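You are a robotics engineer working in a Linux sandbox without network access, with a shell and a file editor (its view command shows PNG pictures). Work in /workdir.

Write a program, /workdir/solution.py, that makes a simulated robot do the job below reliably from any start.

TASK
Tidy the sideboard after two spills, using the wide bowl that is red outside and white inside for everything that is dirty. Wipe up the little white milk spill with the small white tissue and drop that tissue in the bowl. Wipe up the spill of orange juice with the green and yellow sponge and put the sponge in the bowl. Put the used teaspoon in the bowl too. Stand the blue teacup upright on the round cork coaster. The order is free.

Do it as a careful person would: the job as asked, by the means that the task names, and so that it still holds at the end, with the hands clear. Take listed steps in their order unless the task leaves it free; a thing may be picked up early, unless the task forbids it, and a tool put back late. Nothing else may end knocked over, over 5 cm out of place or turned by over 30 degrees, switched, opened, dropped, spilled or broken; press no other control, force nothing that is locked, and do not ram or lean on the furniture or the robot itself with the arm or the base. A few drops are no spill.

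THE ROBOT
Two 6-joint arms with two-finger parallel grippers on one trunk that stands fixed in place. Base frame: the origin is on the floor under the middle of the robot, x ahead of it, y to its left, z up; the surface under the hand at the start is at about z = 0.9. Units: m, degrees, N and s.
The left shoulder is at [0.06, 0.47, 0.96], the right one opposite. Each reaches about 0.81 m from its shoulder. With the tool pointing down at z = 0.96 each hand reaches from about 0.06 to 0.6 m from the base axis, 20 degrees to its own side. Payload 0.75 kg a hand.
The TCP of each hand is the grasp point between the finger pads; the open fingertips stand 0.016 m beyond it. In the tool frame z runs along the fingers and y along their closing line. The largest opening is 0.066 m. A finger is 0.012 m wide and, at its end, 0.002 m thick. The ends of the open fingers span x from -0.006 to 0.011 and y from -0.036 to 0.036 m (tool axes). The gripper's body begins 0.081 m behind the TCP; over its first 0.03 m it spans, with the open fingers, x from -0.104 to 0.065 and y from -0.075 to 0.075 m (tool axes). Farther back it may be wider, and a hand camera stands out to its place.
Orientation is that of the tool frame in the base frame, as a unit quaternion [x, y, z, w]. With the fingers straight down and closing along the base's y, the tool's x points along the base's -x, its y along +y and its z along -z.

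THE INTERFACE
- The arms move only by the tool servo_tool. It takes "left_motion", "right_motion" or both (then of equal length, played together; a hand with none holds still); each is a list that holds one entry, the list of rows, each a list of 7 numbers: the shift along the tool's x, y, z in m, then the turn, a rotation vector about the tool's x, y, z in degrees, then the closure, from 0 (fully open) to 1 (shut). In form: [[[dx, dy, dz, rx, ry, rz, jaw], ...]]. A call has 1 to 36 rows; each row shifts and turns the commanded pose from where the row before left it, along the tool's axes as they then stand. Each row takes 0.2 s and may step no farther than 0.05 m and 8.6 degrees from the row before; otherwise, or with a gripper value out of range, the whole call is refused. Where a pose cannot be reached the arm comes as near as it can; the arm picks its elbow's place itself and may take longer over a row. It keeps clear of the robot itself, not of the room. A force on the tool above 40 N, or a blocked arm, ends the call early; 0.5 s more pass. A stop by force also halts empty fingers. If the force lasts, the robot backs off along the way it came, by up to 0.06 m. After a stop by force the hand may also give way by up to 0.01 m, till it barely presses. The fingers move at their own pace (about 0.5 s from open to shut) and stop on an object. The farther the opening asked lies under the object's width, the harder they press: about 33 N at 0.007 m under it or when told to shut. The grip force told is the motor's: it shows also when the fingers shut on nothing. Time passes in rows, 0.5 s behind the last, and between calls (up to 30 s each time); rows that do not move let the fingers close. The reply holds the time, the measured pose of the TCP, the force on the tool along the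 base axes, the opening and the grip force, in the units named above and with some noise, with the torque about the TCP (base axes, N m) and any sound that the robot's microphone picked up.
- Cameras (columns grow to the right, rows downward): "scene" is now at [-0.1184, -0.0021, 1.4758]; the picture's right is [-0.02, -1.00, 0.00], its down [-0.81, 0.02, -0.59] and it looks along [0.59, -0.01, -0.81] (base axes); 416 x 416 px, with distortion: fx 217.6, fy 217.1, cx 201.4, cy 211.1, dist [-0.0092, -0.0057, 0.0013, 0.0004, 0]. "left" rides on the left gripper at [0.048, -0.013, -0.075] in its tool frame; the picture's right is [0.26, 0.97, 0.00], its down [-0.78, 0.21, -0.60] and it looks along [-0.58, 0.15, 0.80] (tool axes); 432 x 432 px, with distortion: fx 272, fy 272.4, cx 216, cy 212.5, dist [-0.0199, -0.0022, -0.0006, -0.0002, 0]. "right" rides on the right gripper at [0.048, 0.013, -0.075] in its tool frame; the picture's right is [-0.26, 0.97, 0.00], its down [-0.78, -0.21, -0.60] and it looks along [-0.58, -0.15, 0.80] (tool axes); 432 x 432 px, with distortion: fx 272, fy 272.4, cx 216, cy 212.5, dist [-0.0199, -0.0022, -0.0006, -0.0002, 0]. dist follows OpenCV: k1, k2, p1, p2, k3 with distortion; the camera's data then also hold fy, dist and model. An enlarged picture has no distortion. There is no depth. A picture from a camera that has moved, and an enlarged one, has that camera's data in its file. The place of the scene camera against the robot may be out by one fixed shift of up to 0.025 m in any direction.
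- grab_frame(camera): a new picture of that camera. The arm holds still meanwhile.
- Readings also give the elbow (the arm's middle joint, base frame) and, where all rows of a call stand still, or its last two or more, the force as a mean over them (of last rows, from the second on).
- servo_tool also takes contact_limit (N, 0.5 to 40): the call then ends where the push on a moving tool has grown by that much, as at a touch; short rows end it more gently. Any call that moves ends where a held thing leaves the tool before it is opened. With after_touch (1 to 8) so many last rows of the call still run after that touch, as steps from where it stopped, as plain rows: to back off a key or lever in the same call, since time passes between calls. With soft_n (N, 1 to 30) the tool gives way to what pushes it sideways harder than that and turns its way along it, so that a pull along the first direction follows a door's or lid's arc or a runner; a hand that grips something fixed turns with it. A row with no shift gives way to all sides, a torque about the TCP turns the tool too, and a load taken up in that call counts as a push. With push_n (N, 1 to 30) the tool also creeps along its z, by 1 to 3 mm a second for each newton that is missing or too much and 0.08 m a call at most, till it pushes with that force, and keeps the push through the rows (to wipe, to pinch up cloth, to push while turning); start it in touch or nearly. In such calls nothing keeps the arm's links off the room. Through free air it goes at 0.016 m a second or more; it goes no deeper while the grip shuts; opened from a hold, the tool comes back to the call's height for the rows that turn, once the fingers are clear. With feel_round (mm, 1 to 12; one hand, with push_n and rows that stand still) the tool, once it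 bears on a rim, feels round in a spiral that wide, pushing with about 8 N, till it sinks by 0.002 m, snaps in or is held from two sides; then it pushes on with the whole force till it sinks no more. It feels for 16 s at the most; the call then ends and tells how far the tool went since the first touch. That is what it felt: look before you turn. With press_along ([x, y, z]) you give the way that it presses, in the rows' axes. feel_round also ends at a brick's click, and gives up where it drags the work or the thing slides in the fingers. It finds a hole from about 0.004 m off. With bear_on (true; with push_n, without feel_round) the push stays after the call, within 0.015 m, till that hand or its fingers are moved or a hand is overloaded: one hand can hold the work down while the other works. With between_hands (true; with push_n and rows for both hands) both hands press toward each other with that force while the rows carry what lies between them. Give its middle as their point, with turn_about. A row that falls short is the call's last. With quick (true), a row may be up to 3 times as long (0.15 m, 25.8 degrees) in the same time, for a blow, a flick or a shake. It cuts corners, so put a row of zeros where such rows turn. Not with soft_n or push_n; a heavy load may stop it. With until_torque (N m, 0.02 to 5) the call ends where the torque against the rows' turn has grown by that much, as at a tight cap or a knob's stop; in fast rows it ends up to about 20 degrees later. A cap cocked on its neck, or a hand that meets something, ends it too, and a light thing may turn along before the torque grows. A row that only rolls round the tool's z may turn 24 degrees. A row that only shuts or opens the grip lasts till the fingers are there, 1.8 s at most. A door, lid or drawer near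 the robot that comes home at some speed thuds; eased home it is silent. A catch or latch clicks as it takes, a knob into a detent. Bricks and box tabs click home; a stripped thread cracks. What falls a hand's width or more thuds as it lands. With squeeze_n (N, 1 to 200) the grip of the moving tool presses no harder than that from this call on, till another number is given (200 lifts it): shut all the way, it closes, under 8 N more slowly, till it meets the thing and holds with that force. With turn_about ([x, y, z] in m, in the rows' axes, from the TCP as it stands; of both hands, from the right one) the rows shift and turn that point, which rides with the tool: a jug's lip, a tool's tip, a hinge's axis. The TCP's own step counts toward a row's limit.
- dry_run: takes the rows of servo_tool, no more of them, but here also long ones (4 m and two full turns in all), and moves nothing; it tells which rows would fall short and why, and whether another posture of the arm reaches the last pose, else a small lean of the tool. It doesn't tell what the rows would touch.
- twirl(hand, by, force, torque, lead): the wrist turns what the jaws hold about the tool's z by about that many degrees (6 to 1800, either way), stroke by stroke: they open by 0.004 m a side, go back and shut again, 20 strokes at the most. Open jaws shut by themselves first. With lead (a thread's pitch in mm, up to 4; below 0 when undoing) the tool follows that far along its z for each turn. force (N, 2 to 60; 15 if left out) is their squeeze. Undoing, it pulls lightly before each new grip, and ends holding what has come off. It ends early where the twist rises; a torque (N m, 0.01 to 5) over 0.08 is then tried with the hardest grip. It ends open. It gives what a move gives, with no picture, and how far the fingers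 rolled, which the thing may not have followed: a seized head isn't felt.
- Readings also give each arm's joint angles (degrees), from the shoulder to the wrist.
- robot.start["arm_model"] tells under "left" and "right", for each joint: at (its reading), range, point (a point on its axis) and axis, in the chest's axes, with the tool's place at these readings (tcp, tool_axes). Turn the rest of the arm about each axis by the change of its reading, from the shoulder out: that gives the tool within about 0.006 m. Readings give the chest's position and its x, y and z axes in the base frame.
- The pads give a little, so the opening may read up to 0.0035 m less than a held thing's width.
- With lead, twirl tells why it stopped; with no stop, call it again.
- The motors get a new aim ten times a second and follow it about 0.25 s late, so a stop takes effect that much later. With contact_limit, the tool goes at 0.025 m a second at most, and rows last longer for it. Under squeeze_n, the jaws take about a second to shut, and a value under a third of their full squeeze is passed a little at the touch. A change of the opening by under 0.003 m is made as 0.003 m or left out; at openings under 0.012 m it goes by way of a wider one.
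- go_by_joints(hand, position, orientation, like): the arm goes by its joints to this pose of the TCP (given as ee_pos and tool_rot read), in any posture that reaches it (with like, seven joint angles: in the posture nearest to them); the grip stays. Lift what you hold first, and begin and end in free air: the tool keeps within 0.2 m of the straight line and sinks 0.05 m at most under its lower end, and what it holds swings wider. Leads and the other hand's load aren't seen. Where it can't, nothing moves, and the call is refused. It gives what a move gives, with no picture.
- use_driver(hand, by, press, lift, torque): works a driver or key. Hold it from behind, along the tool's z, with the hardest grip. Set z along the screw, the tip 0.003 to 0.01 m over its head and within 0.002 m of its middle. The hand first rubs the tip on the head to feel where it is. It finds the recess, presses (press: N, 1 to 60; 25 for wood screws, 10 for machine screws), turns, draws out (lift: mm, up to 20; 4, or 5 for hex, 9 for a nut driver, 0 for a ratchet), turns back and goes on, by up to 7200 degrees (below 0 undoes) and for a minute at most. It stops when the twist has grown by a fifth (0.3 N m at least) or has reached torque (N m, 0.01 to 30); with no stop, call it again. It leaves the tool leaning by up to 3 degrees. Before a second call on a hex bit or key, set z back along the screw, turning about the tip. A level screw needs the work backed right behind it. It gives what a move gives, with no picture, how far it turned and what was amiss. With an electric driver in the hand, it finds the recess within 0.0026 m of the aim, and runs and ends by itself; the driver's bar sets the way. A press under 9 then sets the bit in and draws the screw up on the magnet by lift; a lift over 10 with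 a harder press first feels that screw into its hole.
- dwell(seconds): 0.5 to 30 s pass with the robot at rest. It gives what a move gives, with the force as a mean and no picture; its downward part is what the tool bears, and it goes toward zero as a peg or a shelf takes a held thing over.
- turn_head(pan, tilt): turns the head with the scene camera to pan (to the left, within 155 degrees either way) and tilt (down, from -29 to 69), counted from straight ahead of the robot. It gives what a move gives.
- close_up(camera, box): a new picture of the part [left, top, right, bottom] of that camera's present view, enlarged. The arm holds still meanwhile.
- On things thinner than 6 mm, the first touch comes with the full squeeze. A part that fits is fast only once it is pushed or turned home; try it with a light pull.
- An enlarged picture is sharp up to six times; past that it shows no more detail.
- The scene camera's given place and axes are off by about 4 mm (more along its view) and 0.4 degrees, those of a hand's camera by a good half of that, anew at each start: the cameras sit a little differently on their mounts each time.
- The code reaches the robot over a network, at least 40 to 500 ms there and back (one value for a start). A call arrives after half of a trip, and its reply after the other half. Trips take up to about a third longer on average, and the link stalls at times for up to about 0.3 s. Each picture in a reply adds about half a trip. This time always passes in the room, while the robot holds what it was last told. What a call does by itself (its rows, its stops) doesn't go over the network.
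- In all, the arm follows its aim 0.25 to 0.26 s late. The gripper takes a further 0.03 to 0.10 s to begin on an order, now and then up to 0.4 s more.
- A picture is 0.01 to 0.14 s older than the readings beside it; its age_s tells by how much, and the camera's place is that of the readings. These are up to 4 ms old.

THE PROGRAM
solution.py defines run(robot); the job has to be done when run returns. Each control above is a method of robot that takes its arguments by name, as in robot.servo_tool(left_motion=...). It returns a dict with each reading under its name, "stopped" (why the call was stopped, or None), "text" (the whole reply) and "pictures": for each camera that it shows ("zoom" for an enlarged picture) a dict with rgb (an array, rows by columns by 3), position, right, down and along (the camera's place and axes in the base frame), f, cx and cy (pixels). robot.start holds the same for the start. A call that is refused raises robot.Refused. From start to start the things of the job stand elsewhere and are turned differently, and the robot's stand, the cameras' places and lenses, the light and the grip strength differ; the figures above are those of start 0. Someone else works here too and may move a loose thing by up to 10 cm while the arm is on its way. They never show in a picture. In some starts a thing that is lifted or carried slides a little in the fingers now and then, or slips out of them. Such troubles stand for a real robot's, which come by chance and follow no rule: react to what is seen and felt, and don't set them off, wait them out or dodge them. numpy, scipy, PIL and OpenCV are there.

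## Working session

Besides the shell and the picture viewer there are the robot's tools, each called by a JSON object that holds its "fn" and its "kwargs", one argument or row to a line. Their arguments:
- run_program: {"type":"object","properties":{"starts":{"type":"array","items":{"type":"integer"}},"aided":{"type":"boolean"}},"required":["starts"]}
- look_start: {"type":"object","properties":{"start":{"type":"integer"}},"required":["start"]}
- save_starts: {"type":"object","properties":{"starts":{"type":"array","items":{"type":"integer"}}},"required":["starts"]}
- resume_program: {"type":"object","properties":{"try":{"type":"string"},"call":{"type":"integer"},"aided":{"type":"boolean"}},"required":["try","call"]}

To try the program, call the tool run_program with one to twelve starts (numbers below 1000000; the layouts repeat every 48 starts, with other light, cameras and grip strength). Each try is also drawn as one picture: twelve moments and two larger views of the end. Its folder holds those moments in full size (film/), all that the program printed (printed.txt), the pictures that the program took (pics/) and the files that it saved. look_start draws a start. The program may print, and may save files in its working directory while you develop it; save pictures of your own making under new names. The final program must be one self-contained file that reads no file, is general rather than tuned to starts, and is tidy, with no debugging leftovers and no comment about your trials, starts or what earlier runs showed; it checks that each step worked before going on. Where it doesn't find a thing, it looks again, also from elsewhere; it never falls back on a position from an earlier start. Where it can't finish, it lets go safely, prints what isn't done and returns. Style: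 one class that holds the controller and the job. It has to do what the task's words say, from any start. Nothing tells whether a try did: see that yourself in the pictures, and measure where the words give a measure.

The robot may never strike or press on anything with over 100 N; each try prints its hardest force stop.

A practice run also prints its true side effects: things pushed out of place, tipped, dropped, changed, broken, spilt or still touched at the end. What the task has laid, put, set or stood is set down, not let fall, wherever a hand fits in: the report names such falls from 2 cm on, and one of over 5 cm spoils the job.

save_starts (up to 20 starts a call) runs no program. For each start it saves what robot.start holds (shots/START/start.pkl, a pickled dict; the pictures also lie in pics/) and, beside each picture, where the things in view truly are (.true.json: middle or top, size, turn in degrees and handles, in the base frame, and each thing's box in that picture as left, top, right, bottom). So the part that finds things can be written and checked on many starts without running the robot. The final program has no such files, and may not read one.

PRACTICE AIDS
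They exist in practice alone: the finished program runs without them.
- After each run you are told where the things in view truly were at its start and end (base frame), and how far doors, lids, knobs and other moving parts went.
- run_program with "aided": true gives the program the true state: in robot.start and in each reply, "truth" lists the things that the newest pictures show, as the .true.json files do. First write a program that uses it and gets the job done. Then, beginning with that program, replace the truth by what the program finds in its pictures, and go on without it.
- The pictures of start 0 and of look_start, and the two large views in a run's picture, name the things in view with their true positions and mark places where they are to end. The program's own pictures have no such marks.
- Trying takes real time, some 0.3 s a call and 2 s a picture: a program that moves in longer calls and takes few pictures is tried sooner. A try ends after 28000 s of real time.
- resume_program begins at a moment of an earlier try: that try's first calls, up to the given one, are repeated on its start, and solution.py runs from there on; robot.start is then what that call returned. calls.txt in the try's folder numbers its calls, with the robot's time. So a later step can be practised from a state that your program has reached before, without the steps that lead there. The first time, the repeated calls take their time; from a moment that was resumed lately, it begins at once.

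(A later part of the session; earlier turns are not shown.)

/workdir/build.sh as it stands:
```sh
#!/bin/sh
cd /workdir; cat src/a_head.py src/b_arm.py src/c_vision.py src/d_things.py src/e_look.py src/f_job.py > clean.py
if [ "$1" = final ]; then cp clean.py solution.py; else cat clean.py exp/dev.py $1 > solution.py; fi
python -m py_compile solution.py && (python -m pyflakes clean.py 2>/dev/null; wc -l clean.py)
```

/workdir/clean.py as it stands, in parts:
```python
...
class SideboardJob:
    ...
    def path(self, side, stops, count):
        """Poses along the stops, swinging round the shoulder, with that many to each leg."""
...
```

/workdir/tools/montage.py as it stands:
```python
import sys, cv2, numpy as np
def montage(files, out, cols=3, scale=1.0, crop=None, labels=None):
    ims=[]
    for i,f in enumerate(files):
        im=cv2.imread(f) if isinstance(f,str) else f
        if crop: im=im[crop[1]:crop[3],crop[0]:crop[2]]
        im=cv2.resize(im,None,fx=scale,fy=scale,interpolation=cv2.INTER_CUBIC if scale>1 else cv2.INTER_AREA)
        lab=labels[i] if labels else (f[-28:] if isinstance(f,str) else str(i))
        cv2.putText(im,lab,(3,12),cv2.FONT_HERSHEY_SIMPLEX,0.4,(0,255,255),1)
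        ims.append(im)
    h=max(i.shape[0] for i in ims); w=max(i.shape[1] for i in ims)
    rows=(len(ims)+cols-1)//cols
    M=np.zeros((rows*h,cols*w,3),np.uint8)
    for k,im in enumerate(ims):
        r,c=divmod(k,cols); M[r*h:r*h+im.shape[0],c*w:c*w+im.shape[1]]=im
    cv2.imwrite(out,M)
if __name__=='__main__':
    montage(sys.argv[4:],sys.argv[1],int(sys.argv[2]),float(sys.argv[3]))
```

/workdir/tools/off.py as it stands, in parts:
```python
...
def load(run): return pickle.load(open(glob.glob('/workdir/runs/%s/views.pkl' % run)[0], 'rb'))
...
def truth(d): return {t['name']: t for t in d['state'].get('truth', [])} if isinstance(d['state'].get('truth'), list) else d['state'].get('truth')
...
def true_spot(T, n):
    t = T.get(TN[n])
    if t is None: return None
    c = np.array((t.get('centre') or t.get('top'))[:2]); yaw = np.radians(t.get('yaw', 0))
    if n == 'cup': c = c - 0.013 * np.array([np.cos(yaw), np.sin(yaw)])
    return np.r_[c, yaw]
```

```bash
cd /workdir && cut -c1-260 runs/020_start54/log.txt | sed -n 20,110p; ls runs/020_start54 runs/020_start54/film; ls exp tools
```

```text
  45.9 #45 compare right -> scene [ 0.1  0.4 -0.1 23.4 -5.9  3.6] arm [ 0.4  0.2 -0.3 -1.8 -1.3 -0.6] n23
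  48.7 #46 travel right [0.335 -0.041 1.097 h90 r-12 l24] ->  @[0.334 -0.045 1.094 h90 r-12 l23] g0.0661 F[ -8. -14.  -6.]
  48.7 #49 survey  -> bowl[ 0.372  0.192 -0.096]1.0 coaster[ 0.571  0.192 -0.262]0.8 cup[ 0.348 -0.131  0.034]0.9 sponge[ 0.34   0.37  -0.028]1.0 H[-168.] 
  50.5 #51 compare right -> scene [ 0.1  0.4 -0.2 23.  -5.4  3.7] arm [ 0.5  0.1 -0.3 -1.8 -1.3 -0.3] n24
  54.8 #52 travel right [0.193 -0.168 1.147 h5 r6 l6] ->  @[0.194 -0.163 1.139 h5 r5 l6] g0.0661 F[ 6. 13.  6.]
  54.8 #55 survey  -> bowl[0.372 0.192 0.097]1.0 coaster[ 0.571  0.191 -0.128]0.8 cup[ 0.347 -0.131  0.038]1.0 sponge[ 0.34   0.37  -0.031]1.0 H[-168.] 
  56.6 #57 compare right -> scene [ 0.1  0.4 -0.2 23.  -5.4  3.7] arm [ 0.5  0.1 -0.3 -1.8 -1.3 -0.3] n24
  60.9 #58 travel right [0.260 0.064 1.052 h40 r12 l24] ->  @[0.256 0.062 1.047 h40 r11 l24] g0.0661 F[ -6. -18.  -7.]
  60.9 #61 survey  -> bowl[ 0.372  0.192 -0.067]0.9 coaster[0.571 0.191 0.616]0.7 cup[ 0.347 -0.131 -0.038]0.7 sponge[ 0.34   0.37  -0.034]1.0 H[-168.] 
  62.6 #63 compare right -> scene [ 0.1  0.4 -0.2 23.  -5.7  4.1] arm [ 0.7 -0.1 -0.3 -2.  -1.  -0.1] n26
  62.6 #63 map_room  -> front 0.222 jugs [array([0.55 , 0.749])]
  69.1 #64 travel right [0.170 -0.660 1.160 h-60 r0 l0] ->  @[0.170 -0.657 1.157 h-60 r1 l0] g0.0661 F[ -4.   7. -10.]
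  69.1 #67 survey  -> bowl[ 0.372  0.192 -0.056]1.0 coaster[0.571 0.191 0.563]0.8 cup[ 0.347 -0.131 -0.039]1.0 sponge[ 0.34   0.37  -0.031]1.0 H[-168.] 
  69.1 #67 overview  -> spoon[ 0.558  0.348 -0.454]1.0 tissue[0.416 0.013 0.   ]1.0 milk[0.521 0.051]13 juice[0.345 0.474]24
  76.5 #68 travel left [0.556 0.349 1.027 h-26 r0 l10] ->  @[0.553 0.351 1.025 h-26 r-0 l10] g0.0661 F[-21.   5.  -9.]
  76.5 #71 survey  -> bowl[ 0.372  0.192 -0.019]1.0 coaster[0.571 0.191 0.481]0.8 cup[ 0.347 -0.131 -0.039]1.0 sponge[ 0.34   0.37  -0.031]1.0 H[-168.] 
  78.2 #73 compare left -> scene [ 0.1  0.4 -0.2 23.  -5.7  4.1] arm [-0.6 -0.4 -0.5  1.8 -1.2  0.6] n26
  78.2 #73 still_there  -> True
  81.0 #74 travel left [0.556 0.349 0.967 h-26 r0 l10] (spoon) ->  @[0.557 0.350 0.971 h-26 r-0 l10] g0.0420 F[ 4. -2.  6.]
  81.0 #74 reach_for spoon  -> {side=left end=1 opening=0.042 pose=[0.556 0.349 0.917 h-26 r0 l10] costs=(0.122, 0.439)}
  82.4 #75 line left [0.556 0.349 0.935 h-26 r0 l10] 0.010 ->  @[0.557 0.349 0.940 h-26 r-0 l10] g0.0420 F[ 4. -0.  7.]
  87.3 #81 descend left [0.556 0.349 0.917 h-26 r0 l10] ->  @[0.554 0.349 0.926 h-26 r-0 l9] g0.0420 F[-20.   5.  -2.]
  90.4 #83 !! take: RuntimeError('the jaws shut beside the spoon')
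  94.2 #85 lift left 0.090 ->  @[0.552 0.349 0.998 h-26 r-1 l6] g0.0400 F[-1.  1. -9.]
  94.2 #85 let_go left 0.040 ->  @[0.552 0.349 0.998 h-26 r-1 l6] g0.0400 F[-1.  1. -9.]
  94.2 #85 recover  -> 
  98.3 #87 lift left 0.090 ->  @[0.489 0.364 1.082 h-26 r-1 l4] g0.0400 F[23. -4.  7.]
  98.3 #87 let_go left 0.040 ->  @[0.489 0.364 1.082 h-26 r-1 l4] g0.0400 F[23. -4.  7.]
  98.3 #87 recover  -> 
 103.4 #88 travel left [0.170 0.660 1.160 h60 r0 l0] ->  @[0.169 0.659 1.155 h60 r-1 l-1] g0.0400 F[ -5.  -9. -13.]
 103.4 #91 survey  -> bowl[0.372 0.192 0.093]1.0 coaster[0.571 0.191 1.286]0.8 cup[ 0.347 -0.131 -0.039]1.0 sponge[ 0.34   0.37  -0.029]1.0 H[-168.] 
 103.4 #91 overview  -> spoon[ 0.524  0.402 -0.279]1.0 tissue[0.416 0.013 0.   ]1.0 milk[0.521 0.051]13 juice[0.345 0.474]24
 110.4 #92 travel left [0.522 0.402 1.027 h-16 r0 l10] ->  @[0.518 0.404 1.025 h-16 r-0 l10] g0.0661 F[-17.   2.  -7.]
 110.4 #95 survey  -> bowl[0.372 0.192 0.093]1.0 coaster[ 0.571  0.191 -0.734]0.8 cup[ 0.347 -0.131  0.007]1.0 sponge[ 0.34   0.37  -0.029]1.0 H[-168.] 
 112.2 #97 compare left -> scene [ 0.1  0.4 -0.2 23.  -5.7  4.1] arm [-0.6 -0.4 -0.5  1.8 -1.2  0.6] n26
 112.2 #97 still_there  -> True
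 115.0 #98 travel left [0.522 0.402 0.967 h-16 r0 l10] (spoon) ->  @[0.523 0.402 0.972 h-16 r-0 l11] g0.0420 F[4. 0. 7.]
 115.0 #98 reach_for spoon  -> {side=left end=1 opening=0.042 pose=[0.522 0.402 0.917 h-16 r0 l10] costs=(0.122, 0.439)} cpu3.1
 116.4 #99 line left [0.522 0.402 0.935 h-16 r0 l10] 0.010 ->  @[0.523 0.402 0.939 h-16 r-0 l11] g0.0420 F[ 4. -0.  7.]
 121.2 #105 descend left [0.522 0.402 0.917 h-16 r0 l10] ->  @[0.520 0.402 0.923 h-16 r-0 l10] g0.0420 F[-11.   2.  -1.]
 125.8 #108 lift left 0.050 ->  @[0.516 0.403 0.957 h-16 r-0 l7] g0.0048 F[ -2.   1. -10.]
 125.8 #108 take left spoon 200 ((0.462, 0.419, 0.908, 0.014), (0.491, 0.411, 0.908, 0.014), (0.549, 0.394, 0.908, 0.014), (0.578, 0.386, 0.908, 0.014)) ->  @[0.516 0.403 0.957 h-16 r-0 l7] g0.0048 F[ -2.   1. -10.]
 130.2 #109 travel left [0.348 0.178 1.072 h30 r0 l-18] ->  @[0.346 0.181 1.071 h30 r0 l-18] g0.0050 F[-14.  13.  -8.]
 130.2 #112 survey  -> bowl[0.372 0.192 0.058]0.9 coaster[0.571 0.191 0.234]0.5 cup[ 0.347 -0.131 -0.007]1.0 sponge[ 0.34   0.369 -0.035]1.0 H[-168.] 
 132.2 #113 line left [0.348 0.178 1.017 h30 r0 l-18] ->  @[0.349 0.178 1.021 h30 r-0 l-17] g0.0050 F[ 3. -1.  7.]
 133.8 #114 line left [0.348 0.178 0.974 h30 r0 l-18] 0.010 ->  @[0.350 0.177 0.979 h30 r-1 l-17] g0.0050 F[ 3. -2.  7.]
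 137.8 #119 descend left [0.348 0.178 0.962 h30 r0 l-18] ->  @[0.347 0.179 0.967 h30 r1 l-19] g0.0050 F[-13.  10.  -3.]
 140.8 #121 line left [0.354 0.183 0.990 h30 r1 l-18] 0.008 ->  @[0.351 0.184 0.987 h29 r2 l-19] g0.0221 F[-13.   9.  -6.]
 143.0 #122 lift left 0.090 ->  @[0.350 0.185 1.075 h29 r3 l-20] g0.0221 F[-12.   9. -11.]
 143.0 #122 let_go left 0.022 0.025 ->  @[0.350 0.185 1.075 h29 r3 l-20] g0.0221 F[-12.   9. -11.]
 143.0 #122 into_bowl left  0.110 0.022 -> 
 143.0 #122 clear_spoon  ->  cpu3.7
 143.0 #122 recover  -> 
 143.0 #122 recover  -> 
 146.8 #123 travel left [0.170 0.660 1.160 h60 r0 l0] ->  @[0.170 0.658 1.154 h60 r-1 l-0] g0.0221 F[ -5.  -8. -13.]
 146.8 #126 survey  -> bowl[ 0.372  0.191 -0.019]1.0 coaster[ 0.571  0.191 -0.429]0.8 cup[ 0.347 -0.131 -0.039]1.0 sponge[ 0.34   0.37  -0.035]1.0 H[-168.] 
 146.8 #126 overview  -> tissue[0.416 0.013 0.   ]1.0 milk[0.52 0.05]13 juice[0.345 0.474]24
 154.1 #127 travel right [0.399 -0.006 1.027 h30 r0 l25] ->  @[0.396 -0.008 1.024 h30 r-1 l25] g0.0661 F[-11. -17.  -7.]
 154.1 #130 survey  -> bowl[0.372 0.191 0.129]1.0 coaster[0.571 0.191 0.363]0.8 cup[ 0.347 -0.131  0.034]1.0 sponge[ 0.34  0.37 -0.03]1.0 H[-168.] 
 155.8 #132 compare right -> scene [ 0.1  0.4 -0.2 23.  -5.5  3.9] arm [ 0.7 -0.1 -0.3 -1.9 -1.1 -0.1] n27
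 155.8 #132 still_there  -> True
 162.3 #133 travel right [0.170 -0.660 1.160 h-60 r0 l0] ->  @[0.171 -0.658 1.158 h-60 r1 l0] g0.0661 F[ -4.   7. -10.]
 169.3 #134 travel left [0.413 0.015 0.967 h330 r0 l15] (tissue) ->  @[0.410 0.019 0.966 h-30 r1 l15] g0.0501 F[-16.  20.  -4.]
 169.3 #134 reach_for tissue  -> {side=left opening=0.050 pose=[0.413 0.015 0.917 h330 r0 l15] costs=(2.855, 0.030, 48.373)}
 171.3 #136 line left [0.413 0.015 0.935 h330 r0 l15] 0.010 ->  @[0.416 0.010 0.939 h-30 r-1 l16] g0.0501 F[ 3. -5.  7.]
 176.2 #142 descend left [0.413 0.015 0.917 h330 r0 l15] ->  @[0.412 0.018 0.926 h-30 r0 l15] g0.0501 F[-10.  12.  -1.]
 177.0 #143 line left [0.412 0.018 0.914 h-30 r0 l15] ->  @[0.412 0.017 0.926 h-30 r-0 l15] g0.0498 F[ 11. -14.  18.]
 182.8 #146 lift left 0.050 ->  @[0.388 0.051 0.961 h-29 r1 l13] g0.0017 F[ 15. -21.   3.]
 182.8 #146 take left tissue 200 ((0.416, 0.013, 0.890, 0.040)) ->  @[0.388 0.051 0.961 h-29 r1 l13] g0.0017 F[ 15. -21.   3.]
 186.7 #147 travel left [0.499 0.015 0.966 h-57 r8 l29] ->  @[0.496 0.017 0.963 h-58 r9 l28] g0.0017 F[-18.  18.  -3.]
 188.8 #149 line left [0.499 0.015 0.934 h-57 r8 l29] 0.010 ->  @[0.503 0.012 0.938 h-57 r9 l30] g0.0017 F[ 4. -5.  7.]
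 192.8 #154 descend left [0.499 0.015 0.916 h-57 r8 l29] ->  @[0.500 0.015 0.926 h-57 r9 l29] g0.0017 F[-3.  4.  2.]
 195.2 #155 line left [0.556 0.076 0.924 h-57 r8 l29] 0.010 ->  @[0.550 0.068 0.927 h-58 r8 l29] g0.0017 F[ 2. -6.  5.]
 196.4 #156 line left [0.544 0.087 0.924 h-57 r8 l29] 0.010 ->  @[0.542 0.081 0.926 h-58 r8 l29] g0.0017 F[ 21. -18.   9.]
 198.6 #157 line left [0.488 0.026 0.924 h-57 r8 l29] 0.010 ->  @[0.495 0.031 0.927 h-57 r9 l29] g0.0017 F[10. -4.  5.]
 199.6 #158 line left [0.476 0.037 0.924 h-57 r8 l29] 0.010 ->  @[0.482 0.038 0.926 h-57 r8 l29] g0.0017 F[ 20. -16.   8.]
 201.8 #159 line left [0.532 0.098 0.924 h-57 r8 l29] 0.010 ->  @[0.526 0.087 0.926 h-58 r8 l29] g0.0017 F[ 15. -18.   8.]
 204.0 #160 line left [0.476 0.037 0.924 h-57 r8 l29] 0.010 ->  @[0.483 0.042 0.926 h-57 r9 l29] g0.0017 F[ 6. -0.  5.]
 205.0 #161 line left [0.488 0.026 0.924 h-57 r8 l29] 0.010 ->  @[0.487 0.030 0.926 h-57 r8 l28] g0.0017 F[-17.  18.   1.]
 207.5 #162 line left [0.544 0.087 0.924 h-57 r8 l29] 0.010 ->  @[0.538 0.085 0.926 h-58 r8 l28] g0.0017 F[-11.   5.   1.]
 208.4 #163 line left [0.556 0.076 0.924 h-57 r8 l29] 0.010 ->  @[0.550 0.077 0.927 h-58 r8 l28] g0.0017 F[-21.  15.   1.]
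 210.6 #164 line left [0.499 0.015 0.924 h-57 r8 l29] 0.010 ->  @[0.501 0.020 0.927 h-57 r8 l28] g0.0017 F[-17.  19.  -1.]
 212.6 #165 lift left 0.060 ->  @[0.473 0.049 0.970 h-58 r8 l26] g0.0017 F[ 19. -18.   1.]
 214.9 #166 travel left [0.538 0.161 1.010 h-58 r8 l26] ->  @[0.540 0.159 0.989 h-58 r7 l24] g0.0017 F[ 22. -15.   2.]
 214.9 #166 step_aside left [0.52 0.05] ->  @[0.540 0.159 0.989 h-58 r7 l24] g0.0017 F[ 22. -15.   2.]
 214.9 #169 survey  -> bowl[ 0.376  0.204 -0.032]1.0 cup[ 0.347 -0.131  0.039]1.0 sponge[ 0.34   0.369 -0.046]1.0 H[-168.] 
 214.9 #169 residue milk -> []
 219.0 #170 travel left [0.376 0.204 1.101 h320 r-0 l0] ->  @[0.380 0.199 1.089 h-40 r0 l-1] g0.0017 F[ 17. -15.   8.]
 219.0 #173 survey  -> bowl[ 0.376  0.204 -0.055]0.9 coaster[0.571 0.191 0.054]0.5 cup[ 0.347 -0.131  0.016]1.0 sponge[ 0.34   0.369 -0.027]1.0 H[-168.] 
 220.8 #174 line left [0.376 0.204 1.051 h320 r-0 l0] ->  @[0.378 0.202 1.039 h-40 r0 l-1] g0.0017 F[ 16. -14.   6.]
 222.7 #176 line left [0.376 0.204 1.013 h320 r-0 l0] 0.010 ->  @[0.375 0.205 1.006 h-40 r-0 l1] g0.0017 F[ 11. -11.   6.]
runs/020_start54:
calls.txt
film
film.png
log.txt
moves.txt
pics
printed.txt
solution.py
views.pkl

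runs/020_start54/film:
00_0s.png
01_30s.png
02_69s.png
03_110s.png
04_156s.png
05_224s.png
06_361s.png
07_503s.png
08_664s.png
09_779s.png
10_911s.png
11_1063s.png
exp:
an1.py
an2.py
an3.py
an4.py
base.py
collect.py
dev.py
e1.py
e10.py
e2.py
e3.py
e4.py
e5.py
e6.py
e7.py
e8.py
e9.py
mkset.py
plan.py
resume.py
set.pkl
sight.pkl
t1.py
t10.py
t2.py
t3.py
t4.py
t5.py
t6.py
t7.py
t8.py
t9.py

tools:
ed.py
fit.py
geo.py
montage.py
off.py
showlog.py
```

```bash
cd /workdir && cat exp/plan.py; cat tools/geo.py; cut -c1-240 runs/020_start54/log.txt | sed -n 110,190p
```

```text
"""offline planning over the truth layouts"""
import sys,time; sys.path.insert(0,'/workdir/tools')
from off import *
from geo import truth_of
from scipy import ndimage
d0=load('019_start9')[0]; DEG=M.DEG
def mk(i):
    T=truth_of(i); job=job_of(d0); tx=np.array(T['small tissue']['centre'][:2])
    job.front=tx[0]-0.189; job.back=job.front+M.TABLE_DEPTH; job.jugs=[tx+[.15,.72]]
    xs,ys=(M.CHART_ORIGIN[k]+M.CELL*np.arange(M.CHART_SIZE[k]) for k in(0,1))
    tall=(xs>job.back)[:,None]|((ys<tx[1]-0.2)[None]&(xs[:,None]>tx[0]+0.12+0.17*(ys[None]-tx[1]+0.2)))
    job.tall=M.CELL*(ndimage.distance_transform_edt(~tall)-ndimage.distance_transform_edt(tall))
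    cs=[x for c in ('scene','left','right') for x in __import__('json').load(open(f'/workdir/shots/{i}/pics/000_{c}.true.json'))['things'] if x['name']=='coaster']
    T.setdefault('coaster',cs[0]) if cs else 0
    job.things={n:true_spot(T,n) for n in TN if TN[n] in T}; job.handles=[job.things['cup'][2]] if 'cup' in job.things else []
    job.things['tissue'][:2]+=[.006,0]
    disc=lambda c,r:SimpleNamespace(points=job.circle(c,r,0)[:,:2],middle=c)
    job.spills={'milk':disc(tx+[.112,.032],.022),'juice':disc(tx+[-.066,.455],.03)}
    return job
def best(o): return min(o,key=lambda o:sum(o.costs)+max(o.costs))
def f(g,p=None):
    p=g.pose if p is None else p
    return '%s%s h%.0f r%.0f l%.0f'%(g.side[0].upper(),np.round(g.costs).astype(int),np.degrees(M.SideboardJob.wrap(p[3]-M.SideboardJob.bearing(g.side,p))),*np.degrees(p[4:]))
if __name__=='__main__':
  what=sys.argv[1].split(',')
  for i in eval(sys.argv[2]):
    job=mk(i); o=['%2d'%i]; t=time.process_time()
    if 'spoon' in job.things:
        if 'spoon' in what: g=best(job.spoon_grasps()); o.append('spoon '+f(g)+' o%.0f'%(g.opening*1e3))
        del job.things['spoon']
    if 'tissue' in what:
        g=best(job.tissue_grasps()); o.append('tis '+f(g)+' wipe r%.0f l%.0f'%tuple(np.degrees(job.tissue_strokes(g.side,job.spills['milk'].points)[0][0,4:])))
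    del job.things['tissue']; job.wiped.add('milk')
    if 'sponge' in job.things:
        if 'sponge' in what:
            g=best(job.sponge_grasps()); p=job.sponge_into_bowl(g.side,job.load_of('sponge',g.inside,job.sponge_balls()),g.end)[0]; o.append('spg '+f(g)+' e%d put r%.0f l%.0f z%.3f'%(g.end,*np.degrees(p[4:]),p[2]))
        del job.things['sponge']
    if 'cup' in what and 'cup' in job.things and 'coaster' in job.things: g=best(job.cup_grasps()); o.append('cup '+f(g)+(' relay%s'%g.relay[:2].round(2) if g.relay is not None else ''))
    print(' | '.join(o),'%.0fs'%(time.process_time()-t),flush=True)
import numpy as np, json, pickle, cv2
from scipy.spatial.transform import Rotation as Rot
from scipy.optimize import least_squares
def cam_R(p): return np.array([p['right'],p['down'],p['along']],float).T
def project(p,X,R=None,t=None):
    R=cam_R(p) if R is None else R; t=np.array(p['position']) if t is None else t
    d=(np.atleast_2d(X)-t)@R
    x,y=d[:,0]/d[:,2],d[:,1]/d[:,2]
    k1,k2,p1,p2,k3=p.get('dist',[0]*5)
    r2=x*x+y*y; s=1+k1*r2+k2*r2*r2
    xd=x*s+2*p1*x*y+p2*(r2+2*x*x); yd=y*s+p1*(r2+2*y*y)+2*p2*x*y
    return np.c_[p['cx']+p['f']*xd,p['cy']+p.get('fy',p['f'])*yd]
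def circle(c,r,z,n=90):
    a=np.linspace(0,2*np.pi,n,endpoint=False)
    return np.c_[c[0]+r*np.cos(a),c[1]+r*np.sin(a),np.full(n,z)]
def load(f):
    p=json.load(open(f+'.json')); p['rgb']=cv2.imread(f+'.png')[:,:,::-1].copy()
    for k in('position','right','down','along'): p[k]=np.array(p[k])
    return p
def things(lst):
    d={}
    for x in lst:
        if 'centre' in x: d.setdefault(x['name'],x)
    return d
def truth_of(i):
    d={}
    for c in ['scene','left','right']:
        for k,v in things(json.load(open(f'/workdir/shots/{i}/pics/000_{c}.true.json'))['things']).items(): d.setdefault(k,v)
    return d
def draw_truth(p,d,scale=2,R=None,t=None):
    im=cv2.resize(p['rgb'][:,:,::-1],None,fx=scale,fy=scale,interpolation=cv2.INTER_CUBIC).copy()
    def poly(X):
        uv=(project(p,X,R,t)+0.5)*scale-0.5
        cv2.polylines(im,[np.round(uv*16).astype(np.int32)],True,(0,255,255),1,cv2.LINE_AA,4)
    if 'noodle bowl' in d: poly(circle(d['noodle bowl']['centre'],0.0945,0.985))
    if 'coaster' in d: poly(circle(d['coaster']['centre'],0.05,0.906))
    if 'sponge' in d:
        c=np.array(d['sponge']['corners']); c[:,2]=0.932; poly(c)
    if 'teacup' in d:
        y=np.radians(d['teacup']['yaw']); c=np.array(d['teacup']['centre'][:2])-0.013*np.array([np.cos(y),np.sin(y)])
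        poly(circle(c,0.043,0.962))
    if 'small tissue' in d: poly(np.array(d['small tissue']['own_corners']))
    if 'teaspoon' in d:
        y=np.radians(d['teaspoon']['yaw']); c=np.array(d['teaspoon']['centre']); e=0.07*np.array([np.cos(y),np.sin(y),0]); poly(np.array([c-e,c+e]))
    return im
 222.7 #176 line left [0.376 0.204 1.013 h320 r-0 l0] 0.010 ->  @[0.375 0.205 1.006 h-40 r-0 l1] g0.0017 F[ 11. -11.   6.]
 224.3 #178 descend left [0.376 0.204 1.001 h320 r-0 l0] ->  @[0.375 0.206 1.002 h-40 r-0 l1] g0.0017 F[ 8. -6.  6.]
 227.3 #180 line left [0.375 0.206 1.026 h-40 r-0 l1] 0.008 ->  @[0.373 0.207 1.011 h-40 r-0 l-0] g0.0504 F[ -0.   1. -10.]
 229.5 #181 lift left 0.090 ->  @[0.371 0.209 1.098 h-40 r-0 l-0] g0.0504 F[-10.   7. -10.]
 229.5 #181 let_go left 0.050 0.025 ->  @[0.371 0.209 1.098 h-40 r-0 l-0] g0.0504 F[-10.   7. -10.]
 229.5 #181 into_bowl left  0.100 0.050 -> 
 229.5 #181 clear_milk  ->  cpu3.1
 229.5 #181 recover  -> 
 229.5 #181 recover  -> 
 234.7 #182 travel left [0.170 0.660 1.160 h60 r0 l0] ->  @[0.169 0.659 1.153 h59 r-1 l-1] g0.0504 F[ -4.  -8. -13.]
 234.7 #185 survey  -> bowl[0.376 0.204 0.038]1.0 coaster[ 0.571  0.191 -0.501]0.8 cup[ 0.347 -0.131  0.039]1.0 sponge[ 0.34   0.37  -0.031]1.0 H[-168.] 
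 234.7 #185 overview  ->  juice[0.346 0.474]24
 244.4 #186 travel left [0.387 0.399 1.031 h223 r0 l0] ->  @[0.385 0.402 1.032 h-136 r1 l-0] g0.0661 F[-5.  1.  1.]
 244.4 #189 survey  -> bowl[ 0.376  0.204 -0.018]1.0 coaster[ 0.571  0.191 -0.046]0.8 cup[ 0.347 -0.131 -0.039]1.0 sponge[ 0.34   0.37  -0.033]1.0 H[-168.] 
 246.0 #191 compare left -> scene [ 0.1  0.4 -0.3 23.5 -4.6  3.9] arm [-0.6 -0.3 -0.4  2.1 -1.4  0.7] n30
 246.0 #191 still_there  -> True
 248.9 #192 travel left [0.391 0.398 0.971 h223 r0 l0] (sponge) ->  @[0.391 0.400 0.975 h-137 r1 l-1] g0.0661 F[ 1. -0.  8.]
 248.9 #192 reach_for sponge  -> {side=left end=1 opening=0.066 pose=[0.391 0.398 0.921 h223 r0 l0] inside=[0.368 0.377 0.921 h223 r0 l0] costs=(0.039, 0.286, 0.274)} cpu3.3
 250.5 #193 line left [0.391 0.398 0.933 h223 r0 l0] 0.010 ->  @[0.392 0.399 0.936 h-137 r1 l-0] g0.0661 F[ 3. -2.  8.]
 253.0 #196 descend left [0.391 0.398 0.921 h223 r0 l0] ->  @[0.390 0.398 0.921 h-137 r0 l0] g0.0661 F[ 2. -1.  8.]
 254.8 #197 line left [0.368 0.377 0.921 h223 r0 l0] 0.006 ->  @[0.375 0.385 0.921 h-138 r0 l-1] g0.0661 F[20.  4. 13.]
 261.4 #201 lift left 0.050 ->  @[0.351 0.367 0.964 h-136 r-2 l3] g0.0101 F[  1.   1. -10.]
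 261.4 #201 take left sponge 200 ((0.344, 0.370, 0.916, 0.045)) ->  @[0.351 0.367 0.964 h-136 r-2 l3] g0.0101 F[  1.   1. -10.]
 266.9 #202 travel left [0.351 0.430 0.971 h0 r0 l-15] ->  @[0.348 0.430 0.969 h-1 r-0 l-14] g0.0098 F[-14.   1.  -3.]
 269.1 #204 line left [0.351 0.430 0.933 h0 r0 l-15] 0.010 ->  @[0.355 0.430 0.936 h1 r-0 l-14] g0.0098 F[ 2. -0.  9.]
 272.2 #208 descend left [0.351 0.430 0.921 h0 r0 l-15] ->  @[0.352 0.429 0.921 h0 r-0 l-14] g0.0098 F[ 4.  0. 18.]
 274.8 #209 line left [0.351 0.524 0.921 h0 r0 l-15] 0.010 ->  @[0.352 0.506 0.921 h-1 r-2 l-14] g0.0090 F[ -5. -16.  14.]
 276.4 #210 line left [0.316 0.524 0.921 h0 r0 l-15] 0.010 ->  @[0.328 0.517 0.921 h-1 r-0 l-12] g0.0095 F[26. -5. 21.]
 278.8 #211 line left [0.316 0.430 0.921 h0 r0 l-15] 0.010 ->  @[0.323 0.445 0.921 h1 r2 l-13] g0.0090 F[ 4. 18. 20.]
 281.0 #212 line left [0.316 0.524 0.921 h0 r0 l-15] 0.010 ->  @[0.320 0.509 0.921 h-1 r-2 l-13] g0.0078 F[ -6. -15.  14.]
   stop: stopped in row 4 (left hand): the force on the tool passed its limit at 42 N (the readings are from after the stop); the commanded pose is now the measured one | ['stopped in row 4 (left hand): the force on the tool passed its limi
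 282.2 #213 !! line: RuntimeError('the left arm met something')
 283.7 #214 lift left 0.040 ->  @[0.320 0.510 0.957 h-1 r-1 l-16] g0.0084 F[  0.  -0. -10.]
 289.6 #215 travel left [0.363 0.373 0.971 h-136 r0 l0] (coaster) ->  @[0.356 0.374 0.968 h-136 r-0 l0] g0.0084 F[-8.  4. -6.]
 291.8 #217 line left [0.363 0.373 0.938 h-136 r0 l0] 0.010 ->  @[0.367 0.369 0.944 h-137 r1 l-0] g0.0084 F[ 2. -2.  7.]
 297.5 #224 descend left [0.363 0.373 0.921 h-136 r0 l0] ->  @[0.360 0.375 0.921 h-136 r-1 l1] g0.0084 F[-5.  2. -3.]
 301.8 #226 lift left 0.090 ->  @[0.356 0.375 1.007 h-136 r-3 l2] g0.0395 F[ -1.  -0. -10.]
 301.8 #226 let_go left 0.040 ->  @[0.356 0.375 1.007 h-136 r-3 l2] g0.0395 F[ -1.  -0. -10.]
 301.8 #226 recover  -> 
 305.5 #228 lift left 0.090 ->  @[0.353 0.376 1.095 h-136 r-5 l3] g0.0395 F[-2.  2. -9.]
 305.5 #228 let_go left 0.040 ->  @[0.353 0.376 1.095 h-136 r-5 l3] g0.0395 F[-2.  2. -9.]
 305.5 #228 recover  -> 
 312.8 #229 travel left [0.170 0.660 1.160 h60 r0 l0] ->  @[0.165 0.661 1.152 h60 r-1 l-1] g0.0395 F[ 2.  2. -7.]
 312.8 #232 survey  -> bowl[ 0.377  0.205 -0.069]1.0 coaster[0.573 0.191 0.13 ]0.8 cup[ 0.348 -0.131 -0.017]1.0 sponge[ 0.313  0.356 -0.062]1.0 H[-168.] 
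 312.8 #232 overview  ->  juice[0.346 0.474]24
 319.5 #233 travel left [0.269 0.389 1.032 h311 r0 l10] ->  @[0.265 0.390 1.034 h-48 r0 l10] g0.0655 F[12. -2.  7.]
 319.5 #236 survey  -> bowl[ 0.377  0.205 -0.033]1.0 coaster[ 0.573  0.191 -0.194]0.8 cup[ 0.348 -0.131 -0.029]1.0 sponge[ 0.313  0.356 -0.064]1.0 H[-168.] 
 321.1 #238 compare left -> scene [ 0.1  0.4 -0.3 23.7 -4.8  3.8] arm [-0.6 -0.3 -0.4  2.1 -1.4  0.7] n32
 321.1 #238 still_there  -> True
 323.8 #239 travel left [0.270 0.389 0.972 h311 r0 l10] (sponge) ->  @[0.265 0.388 0.978 h-49 r1 l11] g0.0655 F[-0.  0.  8.]
 323.8 #239 reach_for sponge  -> {side=left end=1 opening=0.066 pose=[0.270 0.389 0.922 h311 r0 l10] inside=[0.290 0.365 0.922 h311 r0 l10] costs=(3.613, 0.030, 0.030)}
 326.1 #241 line left [0.270 0.389 0.934 h311 r0 l10] 0.010 ->  @[0.272 0.388 0.940 h-49 r-0 l10] g0.0655 F[ 0. -0.  8.]
 329.3 #245 descend left [0.270 0.389 0.922 h311 r0 l10] ->  @[0.270 0.389 0.922 h-49 r-0 l10] g0.0655 F[-3.  0. 13.]
   stop: stopped in row 4 (left hand): the force on the tool passed its limit at 44 N (the readings are from after the stop); the commanded pose is now the measured one | ['stopped in row 4 (left hand): the force on the tool passed its limi
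 330.6 #246 !! line: RuntimeError('the left arm met something')
 334.2 #248 lift left 0.090 ->  @[0.271 0.389 1.008 h-49 r-1 l9] g0.0655 F[  2.  -1. -11.]
 334.2 #248 let_go left 0.066 ->  @[0.271 0.389 1.008 h-49 r-1 l9] g0.0655 F[  2.  -1. -11.]
 334.2 #248 recover  -> 
 337.7 #250 lift left 0.090 ->  @[0.268 0.393 1.102 h-48 r-1 l8] g0.0655 F[ -7.   1. -11.]
 337.7 #250 let_go left 0.066 ->  @[0.268 0.393 1.102 h-48 r-1 l8] g0.0655 F[ -7.   1. -11.]
 337.7 #250 recover  -> 
 342.2 #251 travel left [0.170 0.660 1.160 h60 r0 l0] ->  @[0.164 0.659 1.154 h60 r-1 l-1] g0.0655 F[ -4.  -9. -12.]
 342.2 #254 survey  -> bowl[0.377 0.205 0.071]1.0 coaster[0.573 0.191 0.523]0.8 cup[ 0.348 -0.131  0.039]1.0 sponge[ 0.313  0.356 -0.06 ]1.0 H[-168.] 
 342.2 #254 overview  ->  juice[0.346 0.474]24
 349.0 #255 travel left [0.269 0.389 1.032 h312 r0 l10] ->  @[0.270 0.394 1.031 h-47 r-1 l10] g0.0655 F[13. -2.  7.]
 349.0 #258 survey  -> bowl[ 0.377  0.205 -0.017]1.0 coaster[ 0.573  0.191 -0.119]0.8 cup[ 0.348 -0.131 -0.039]1.0 sponge[ 0.313  0.356 -0.062]1.0 H[-168.] 
 350.6 #260 compare left -> scene [ 0.1  0.4 -0.3 24.  -5.   3.9] arm [-0.6 -0.3 -0.4  2.1 -1.4  0.7] n34
 350.6 #260 still_there  -> True
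 353.0 #261 travel left [0.270 0.389 0.972 h311 r0 l10] (sponge) ->  @[0.270 0.392 0.977 h-48 r0 l11] g0.0655 F[2. 1. 8.]
 353.0 #261 reach_for sponge  -> {side=left end=1 opening=0.066 pose=[0.270 0.389 0.922 h311 r0 l10] inside=[0.290 0.365 0.922 h311 r0 l10] costs=(3.613, 0.030, 0.030)}
 355.4 #263 line left [0.270 0.389 0.934 h311 r0 l10] 0.010 ->  @[0.270 0.388 0.938 h-49 r0 l10] g0.0655 F[1. 1. 8.]
 357.8 #266 descend left [0.270 0.389 0.922 h311 r0 l10] ->  @[0.270 0.388 0.922 h-49 r-0 l10] g0.0655 F[-1. -2.  8.]
   stop: stopped in row 5 (left hand): the force on the tool passed its limit at 40 N (the readings are from after the stop); the commanded pose is now the measured one | ['stopped in row 5 (left hand): the force on the tool passed its limi
 359.3 #267 !! line: RuntimeError('the left arm met something')
 362.9 #269 lift left 0.090 ->  @[0.272 0.385 1.009 h-50 r-0 l8] g0.0655 F[  2.   1. -10.]
 362.9 #269 let_go left 0.066 ->  @[0.272 0.385 1.009 h-50 r-0 l8] g0.0655 F[  2.   1. -10.]
 362.9 #269 recover  -> 
 366.5 #271 lift left 0.090 ->  @[0.270 0.386 1.102 h-50 r-0 l8] g0.0655 F[ -7.   2. -11.]
 366.5 #271 let_go left 0.066 ->  @[0.270 0.386 1.102 h-50 r-0 l8] g0.0655 F[ -7.   2. -11.]
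 366.5 #271 recover  -> 
 371.0 #272 travel left [0.170 0.660 1.160 h60 r0 l0] ->  @[0.169 0.658 1.157 h60 r-1 l-1] g0.0655 F[ -4.  -9. -14.]
```

```bash
cd /workdir && ./build.sh && cat > /tmp/a.py <<'E'
import sys; sys.path.insert(0,'/workdir/tools')
from off import *
for r in ['020_start50','020_start53','020_start54','020_start70','016_start0','016_start2','016_start22','016_start25','016_start5','016_start6']:
    D=load(r); last=None; co=None; out=[]
    for d in D:
        T=truth(d)
        if not T: continue
        if 'coaster' in T: co=true_spot(T,'coaster')
        c=true_spot(T,'cup')
        if c is not None and T['teacup']['centre'][2]<0.95 and not any(d['load'].values()):
            if last is None or np.linalg.norm(c[:2]-last[:2])>0.003: out.append('#%d %s'%(d['n'],((c-co)[:2]*1e3).round(0) if co is not None else c)); last=c
    print(r,co,out)
E
python /tmp/a.py; for s in 53 70; do grep -A14 'reach_for cup' runs/020_start$s/log.txt | cut -c1-230 | head -14; done
```

```text
1338 clean.py
020_start50 [ 0.611  0.161 -1.344] ['#5 [-300. -365.]', '#259 [-308. -240.]', '#296 [-11. -19.]', '#334 [-7. -2.]', '#370 [ -2. -10.]', '#407 [-7.  2.]', '#446 [-9. -3.]', '#485 [-8. -0.]', '#524 [-12.  -1.]', '#560 [-8.  2.]']
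020_start53 [ 0.581 -0.055  1.71 ] ['#5 [-290. -248.]', '#276 [-6.  4.]', '#314 [-11.  -4.]']
020_start54 [ 0.571  0.189 -1.676] ['#5 [-224. -323.]', '#312 [10.  6.]', '#349 [-10.   9.]']
020_start70 [ 0.539 -0.096 -1.641] ['#5 [ 0.282 -0.405  1.972]', '#303 [-3.  0.]']
016_start0 [ 0.545  0.035 -0.908] ['#8 [-256. -314.]', '#321 [-1. -1.]']
016_start2 [ 0.612  0.155 -1.344] ['#8 [-300. -365.]', '#330 [-307. -250.]', '#371 [1. 4.]']
016_start22 [ 0.539 -0.096 -1.641] ['#8 [-257. -309.]']
016_start25 [0.622 0.238 1.466] ['#8 [-343. -315.]', '#274 [-4. -2.]']
016_start5 [ 0.579 -0.056  1.71 ] ['#8 [-290. -248.]', '#402 [ 0. -2.]']
016_start6 [ 0.572  0.189 -1.676] ['#8 [-224. -323.]', '#325 [ 3. -3.]']
 297.9 #245 reach_for cup  -> {side=right grip=(right, -1, 0.698) opening=0.040 pose=[0.254 -0.270 0.950 h40 r-8 l40] relay=None costs=(6.942, 7.288)}
 300.2 #247 line right [0.254 -0.270 0.962 h40 r-8 l40] 0.010 ->  @[0.254 -0.270 0.968 h40 r-8 l40] g0.0399 F[-2. -3.  8.]
 303.4 #251 descend right [0.254 -0.270 0.950 h40 r-8 l40] ->  @[0.255 -0.270 0.949 h40 r-8 l40] g0.0399 F[ 0. -2.  8.]
 307.8 #254 lift right 0.050 ->  @[0.253 -0.271 0.997 h40 r-9 l38] g0.0059 F[  2.   5. -12.]
 307.8 #254 take right cup 25 arr(2, 4) ->  @[0.253 -0.271 0.997 h40 r-9 l38] g0.0059 F[  2.   5. -12.]
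 312.4 #255 travel right [0.532 -0.032 0.996 h60 r-8 l40] (coaster) ->  @[0.531 -0.036 0.996 h60 r-8 l40] g0.0059 F[-16. -15.  -5.]
 312.4 #258 survey  -> bowl[ 0.304 -0.101 -0.008]1.0 coaster[ 0.566 -0.053 -0.814]0.4 sponge[ 0.346 -0.116  1.515]0.9 H[-101.] 
 314.5 #260 line right [0.532 -0.032 0.978 h60 r-8 l40] 0.010 ->  @[0.534 -0.030 0.982 h60 r-8 l40] g0.0059 F[2. 2. 4.]
 320.5 #268 descend right [0.532 -0.032 0.956 h60 r-8 l40] ->  @[0.532 -0.031 0.955 h60 r-8 l40] g0.0056 F[-8. -7. -3.]
 324.2 #270 lift right 0.090 ->  @[0.517 -0.043 1.023 h61 r-8 l38] g0.0395 F[ 3.  3. -8.]
 324.2 #270 let_go right 0.040 ->  @[0.517 -0.043 1.023 h61 r-8 l38] g0.0395 F[ 3.  3. -8.]
 324.2 #270 move_cup  -> 
 328.4 #272 lift right 0.090 ->  @[0.469 -0.086 1.105 h61 r-7 l36] g0.0395 F[16. 14.  6.]
 328.4 #272 let_go right 0.040 ->  @[0.469 -0.086 1.105 h61 r-7 l36] g0.0395 F[16. 14.  6.]
 413.2 #274 reach_for cup  -> {side=right grip=(right, 1, 0.524) opening=0.040 pose=[0.293 -0.437 0.950 h20 r8 l30] relay=None costs=(3.955, 6.349)}
 415.0 #275 line right [0.293 -0.437 0.962 h20 r8 l30] 0.010 ->  @[0.294 -0.436 0.965 h20 r8 l31] g0.0395 F[-1. -3.  7.]
 418.0 #278 descend right [0.293 -0.437 0.950 h20 r8 l30] ->  @[0.292 -0.437 0.950 h20 r8 l30] g0.0395 F[-1. -0.  8.]
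 424.1 #281 lift right 0.050 ->  @[0.290 -0.438 0.996 h20 r9 l29] g0.0036 F[  4.  -2. -10.]
 424.1 #281 take right cup 25 arr(2, 4) ->  @[0.290 -0.438 0.996 h20 r9 l29] g0.0036 F[  4.  -2. -10.]
 429.1 #282 travel right [0.560 -0.122 0.996 h40 r8 l30] (coaster) ->  @[0.562 -0.124 0.998 h40 r8 l30] g0.0036 F[3. 1. 5.]
 429.1 #285 survey  -> bowl[ 0.364 -0.11   0.006]1.0 coaster[ 0.532 -0.091  0.384]0.4 H[116.] 
 432.7 #287 line right [0.560 -0.122 0.978 h40 r8 l30] 0.010 ->  @[0.560 -0.121 0.980 h40 r8 l30] g0.0036 F[3. 2. 5.]
 440.5 #295 descend right [0.560 -0.122 0.956 h40 r8 l30] ->  @[0.561 -0.124 0.954 h39 r8 l30] g0.0036 F[-13.  -8.  -1.]
 445.7 #297 lift right 0.090 ->  @[0.530 -0.145 1.033 h39 r9 l28] g0.0397 F[19. 11.  2.]
 445.7 #297 let_go right 0.040 ->  @[0.530 -0.145 1.033 h39 r9 l28] g0.0397 F[19. 11.  2.]
 445.7 #297 move_cup  -> 
 450.5 #299 lift right 0.090 ->  @[0.478 -0.184 1.115 h38 r9 l27] g0.0397 F[17. 11.  6.]
 450.5 #299 let_go right 0.040 ->  @[0.478 -0.184 1.115 h38 r9 l27] g0.0397 F[17. 11.  6.]
```

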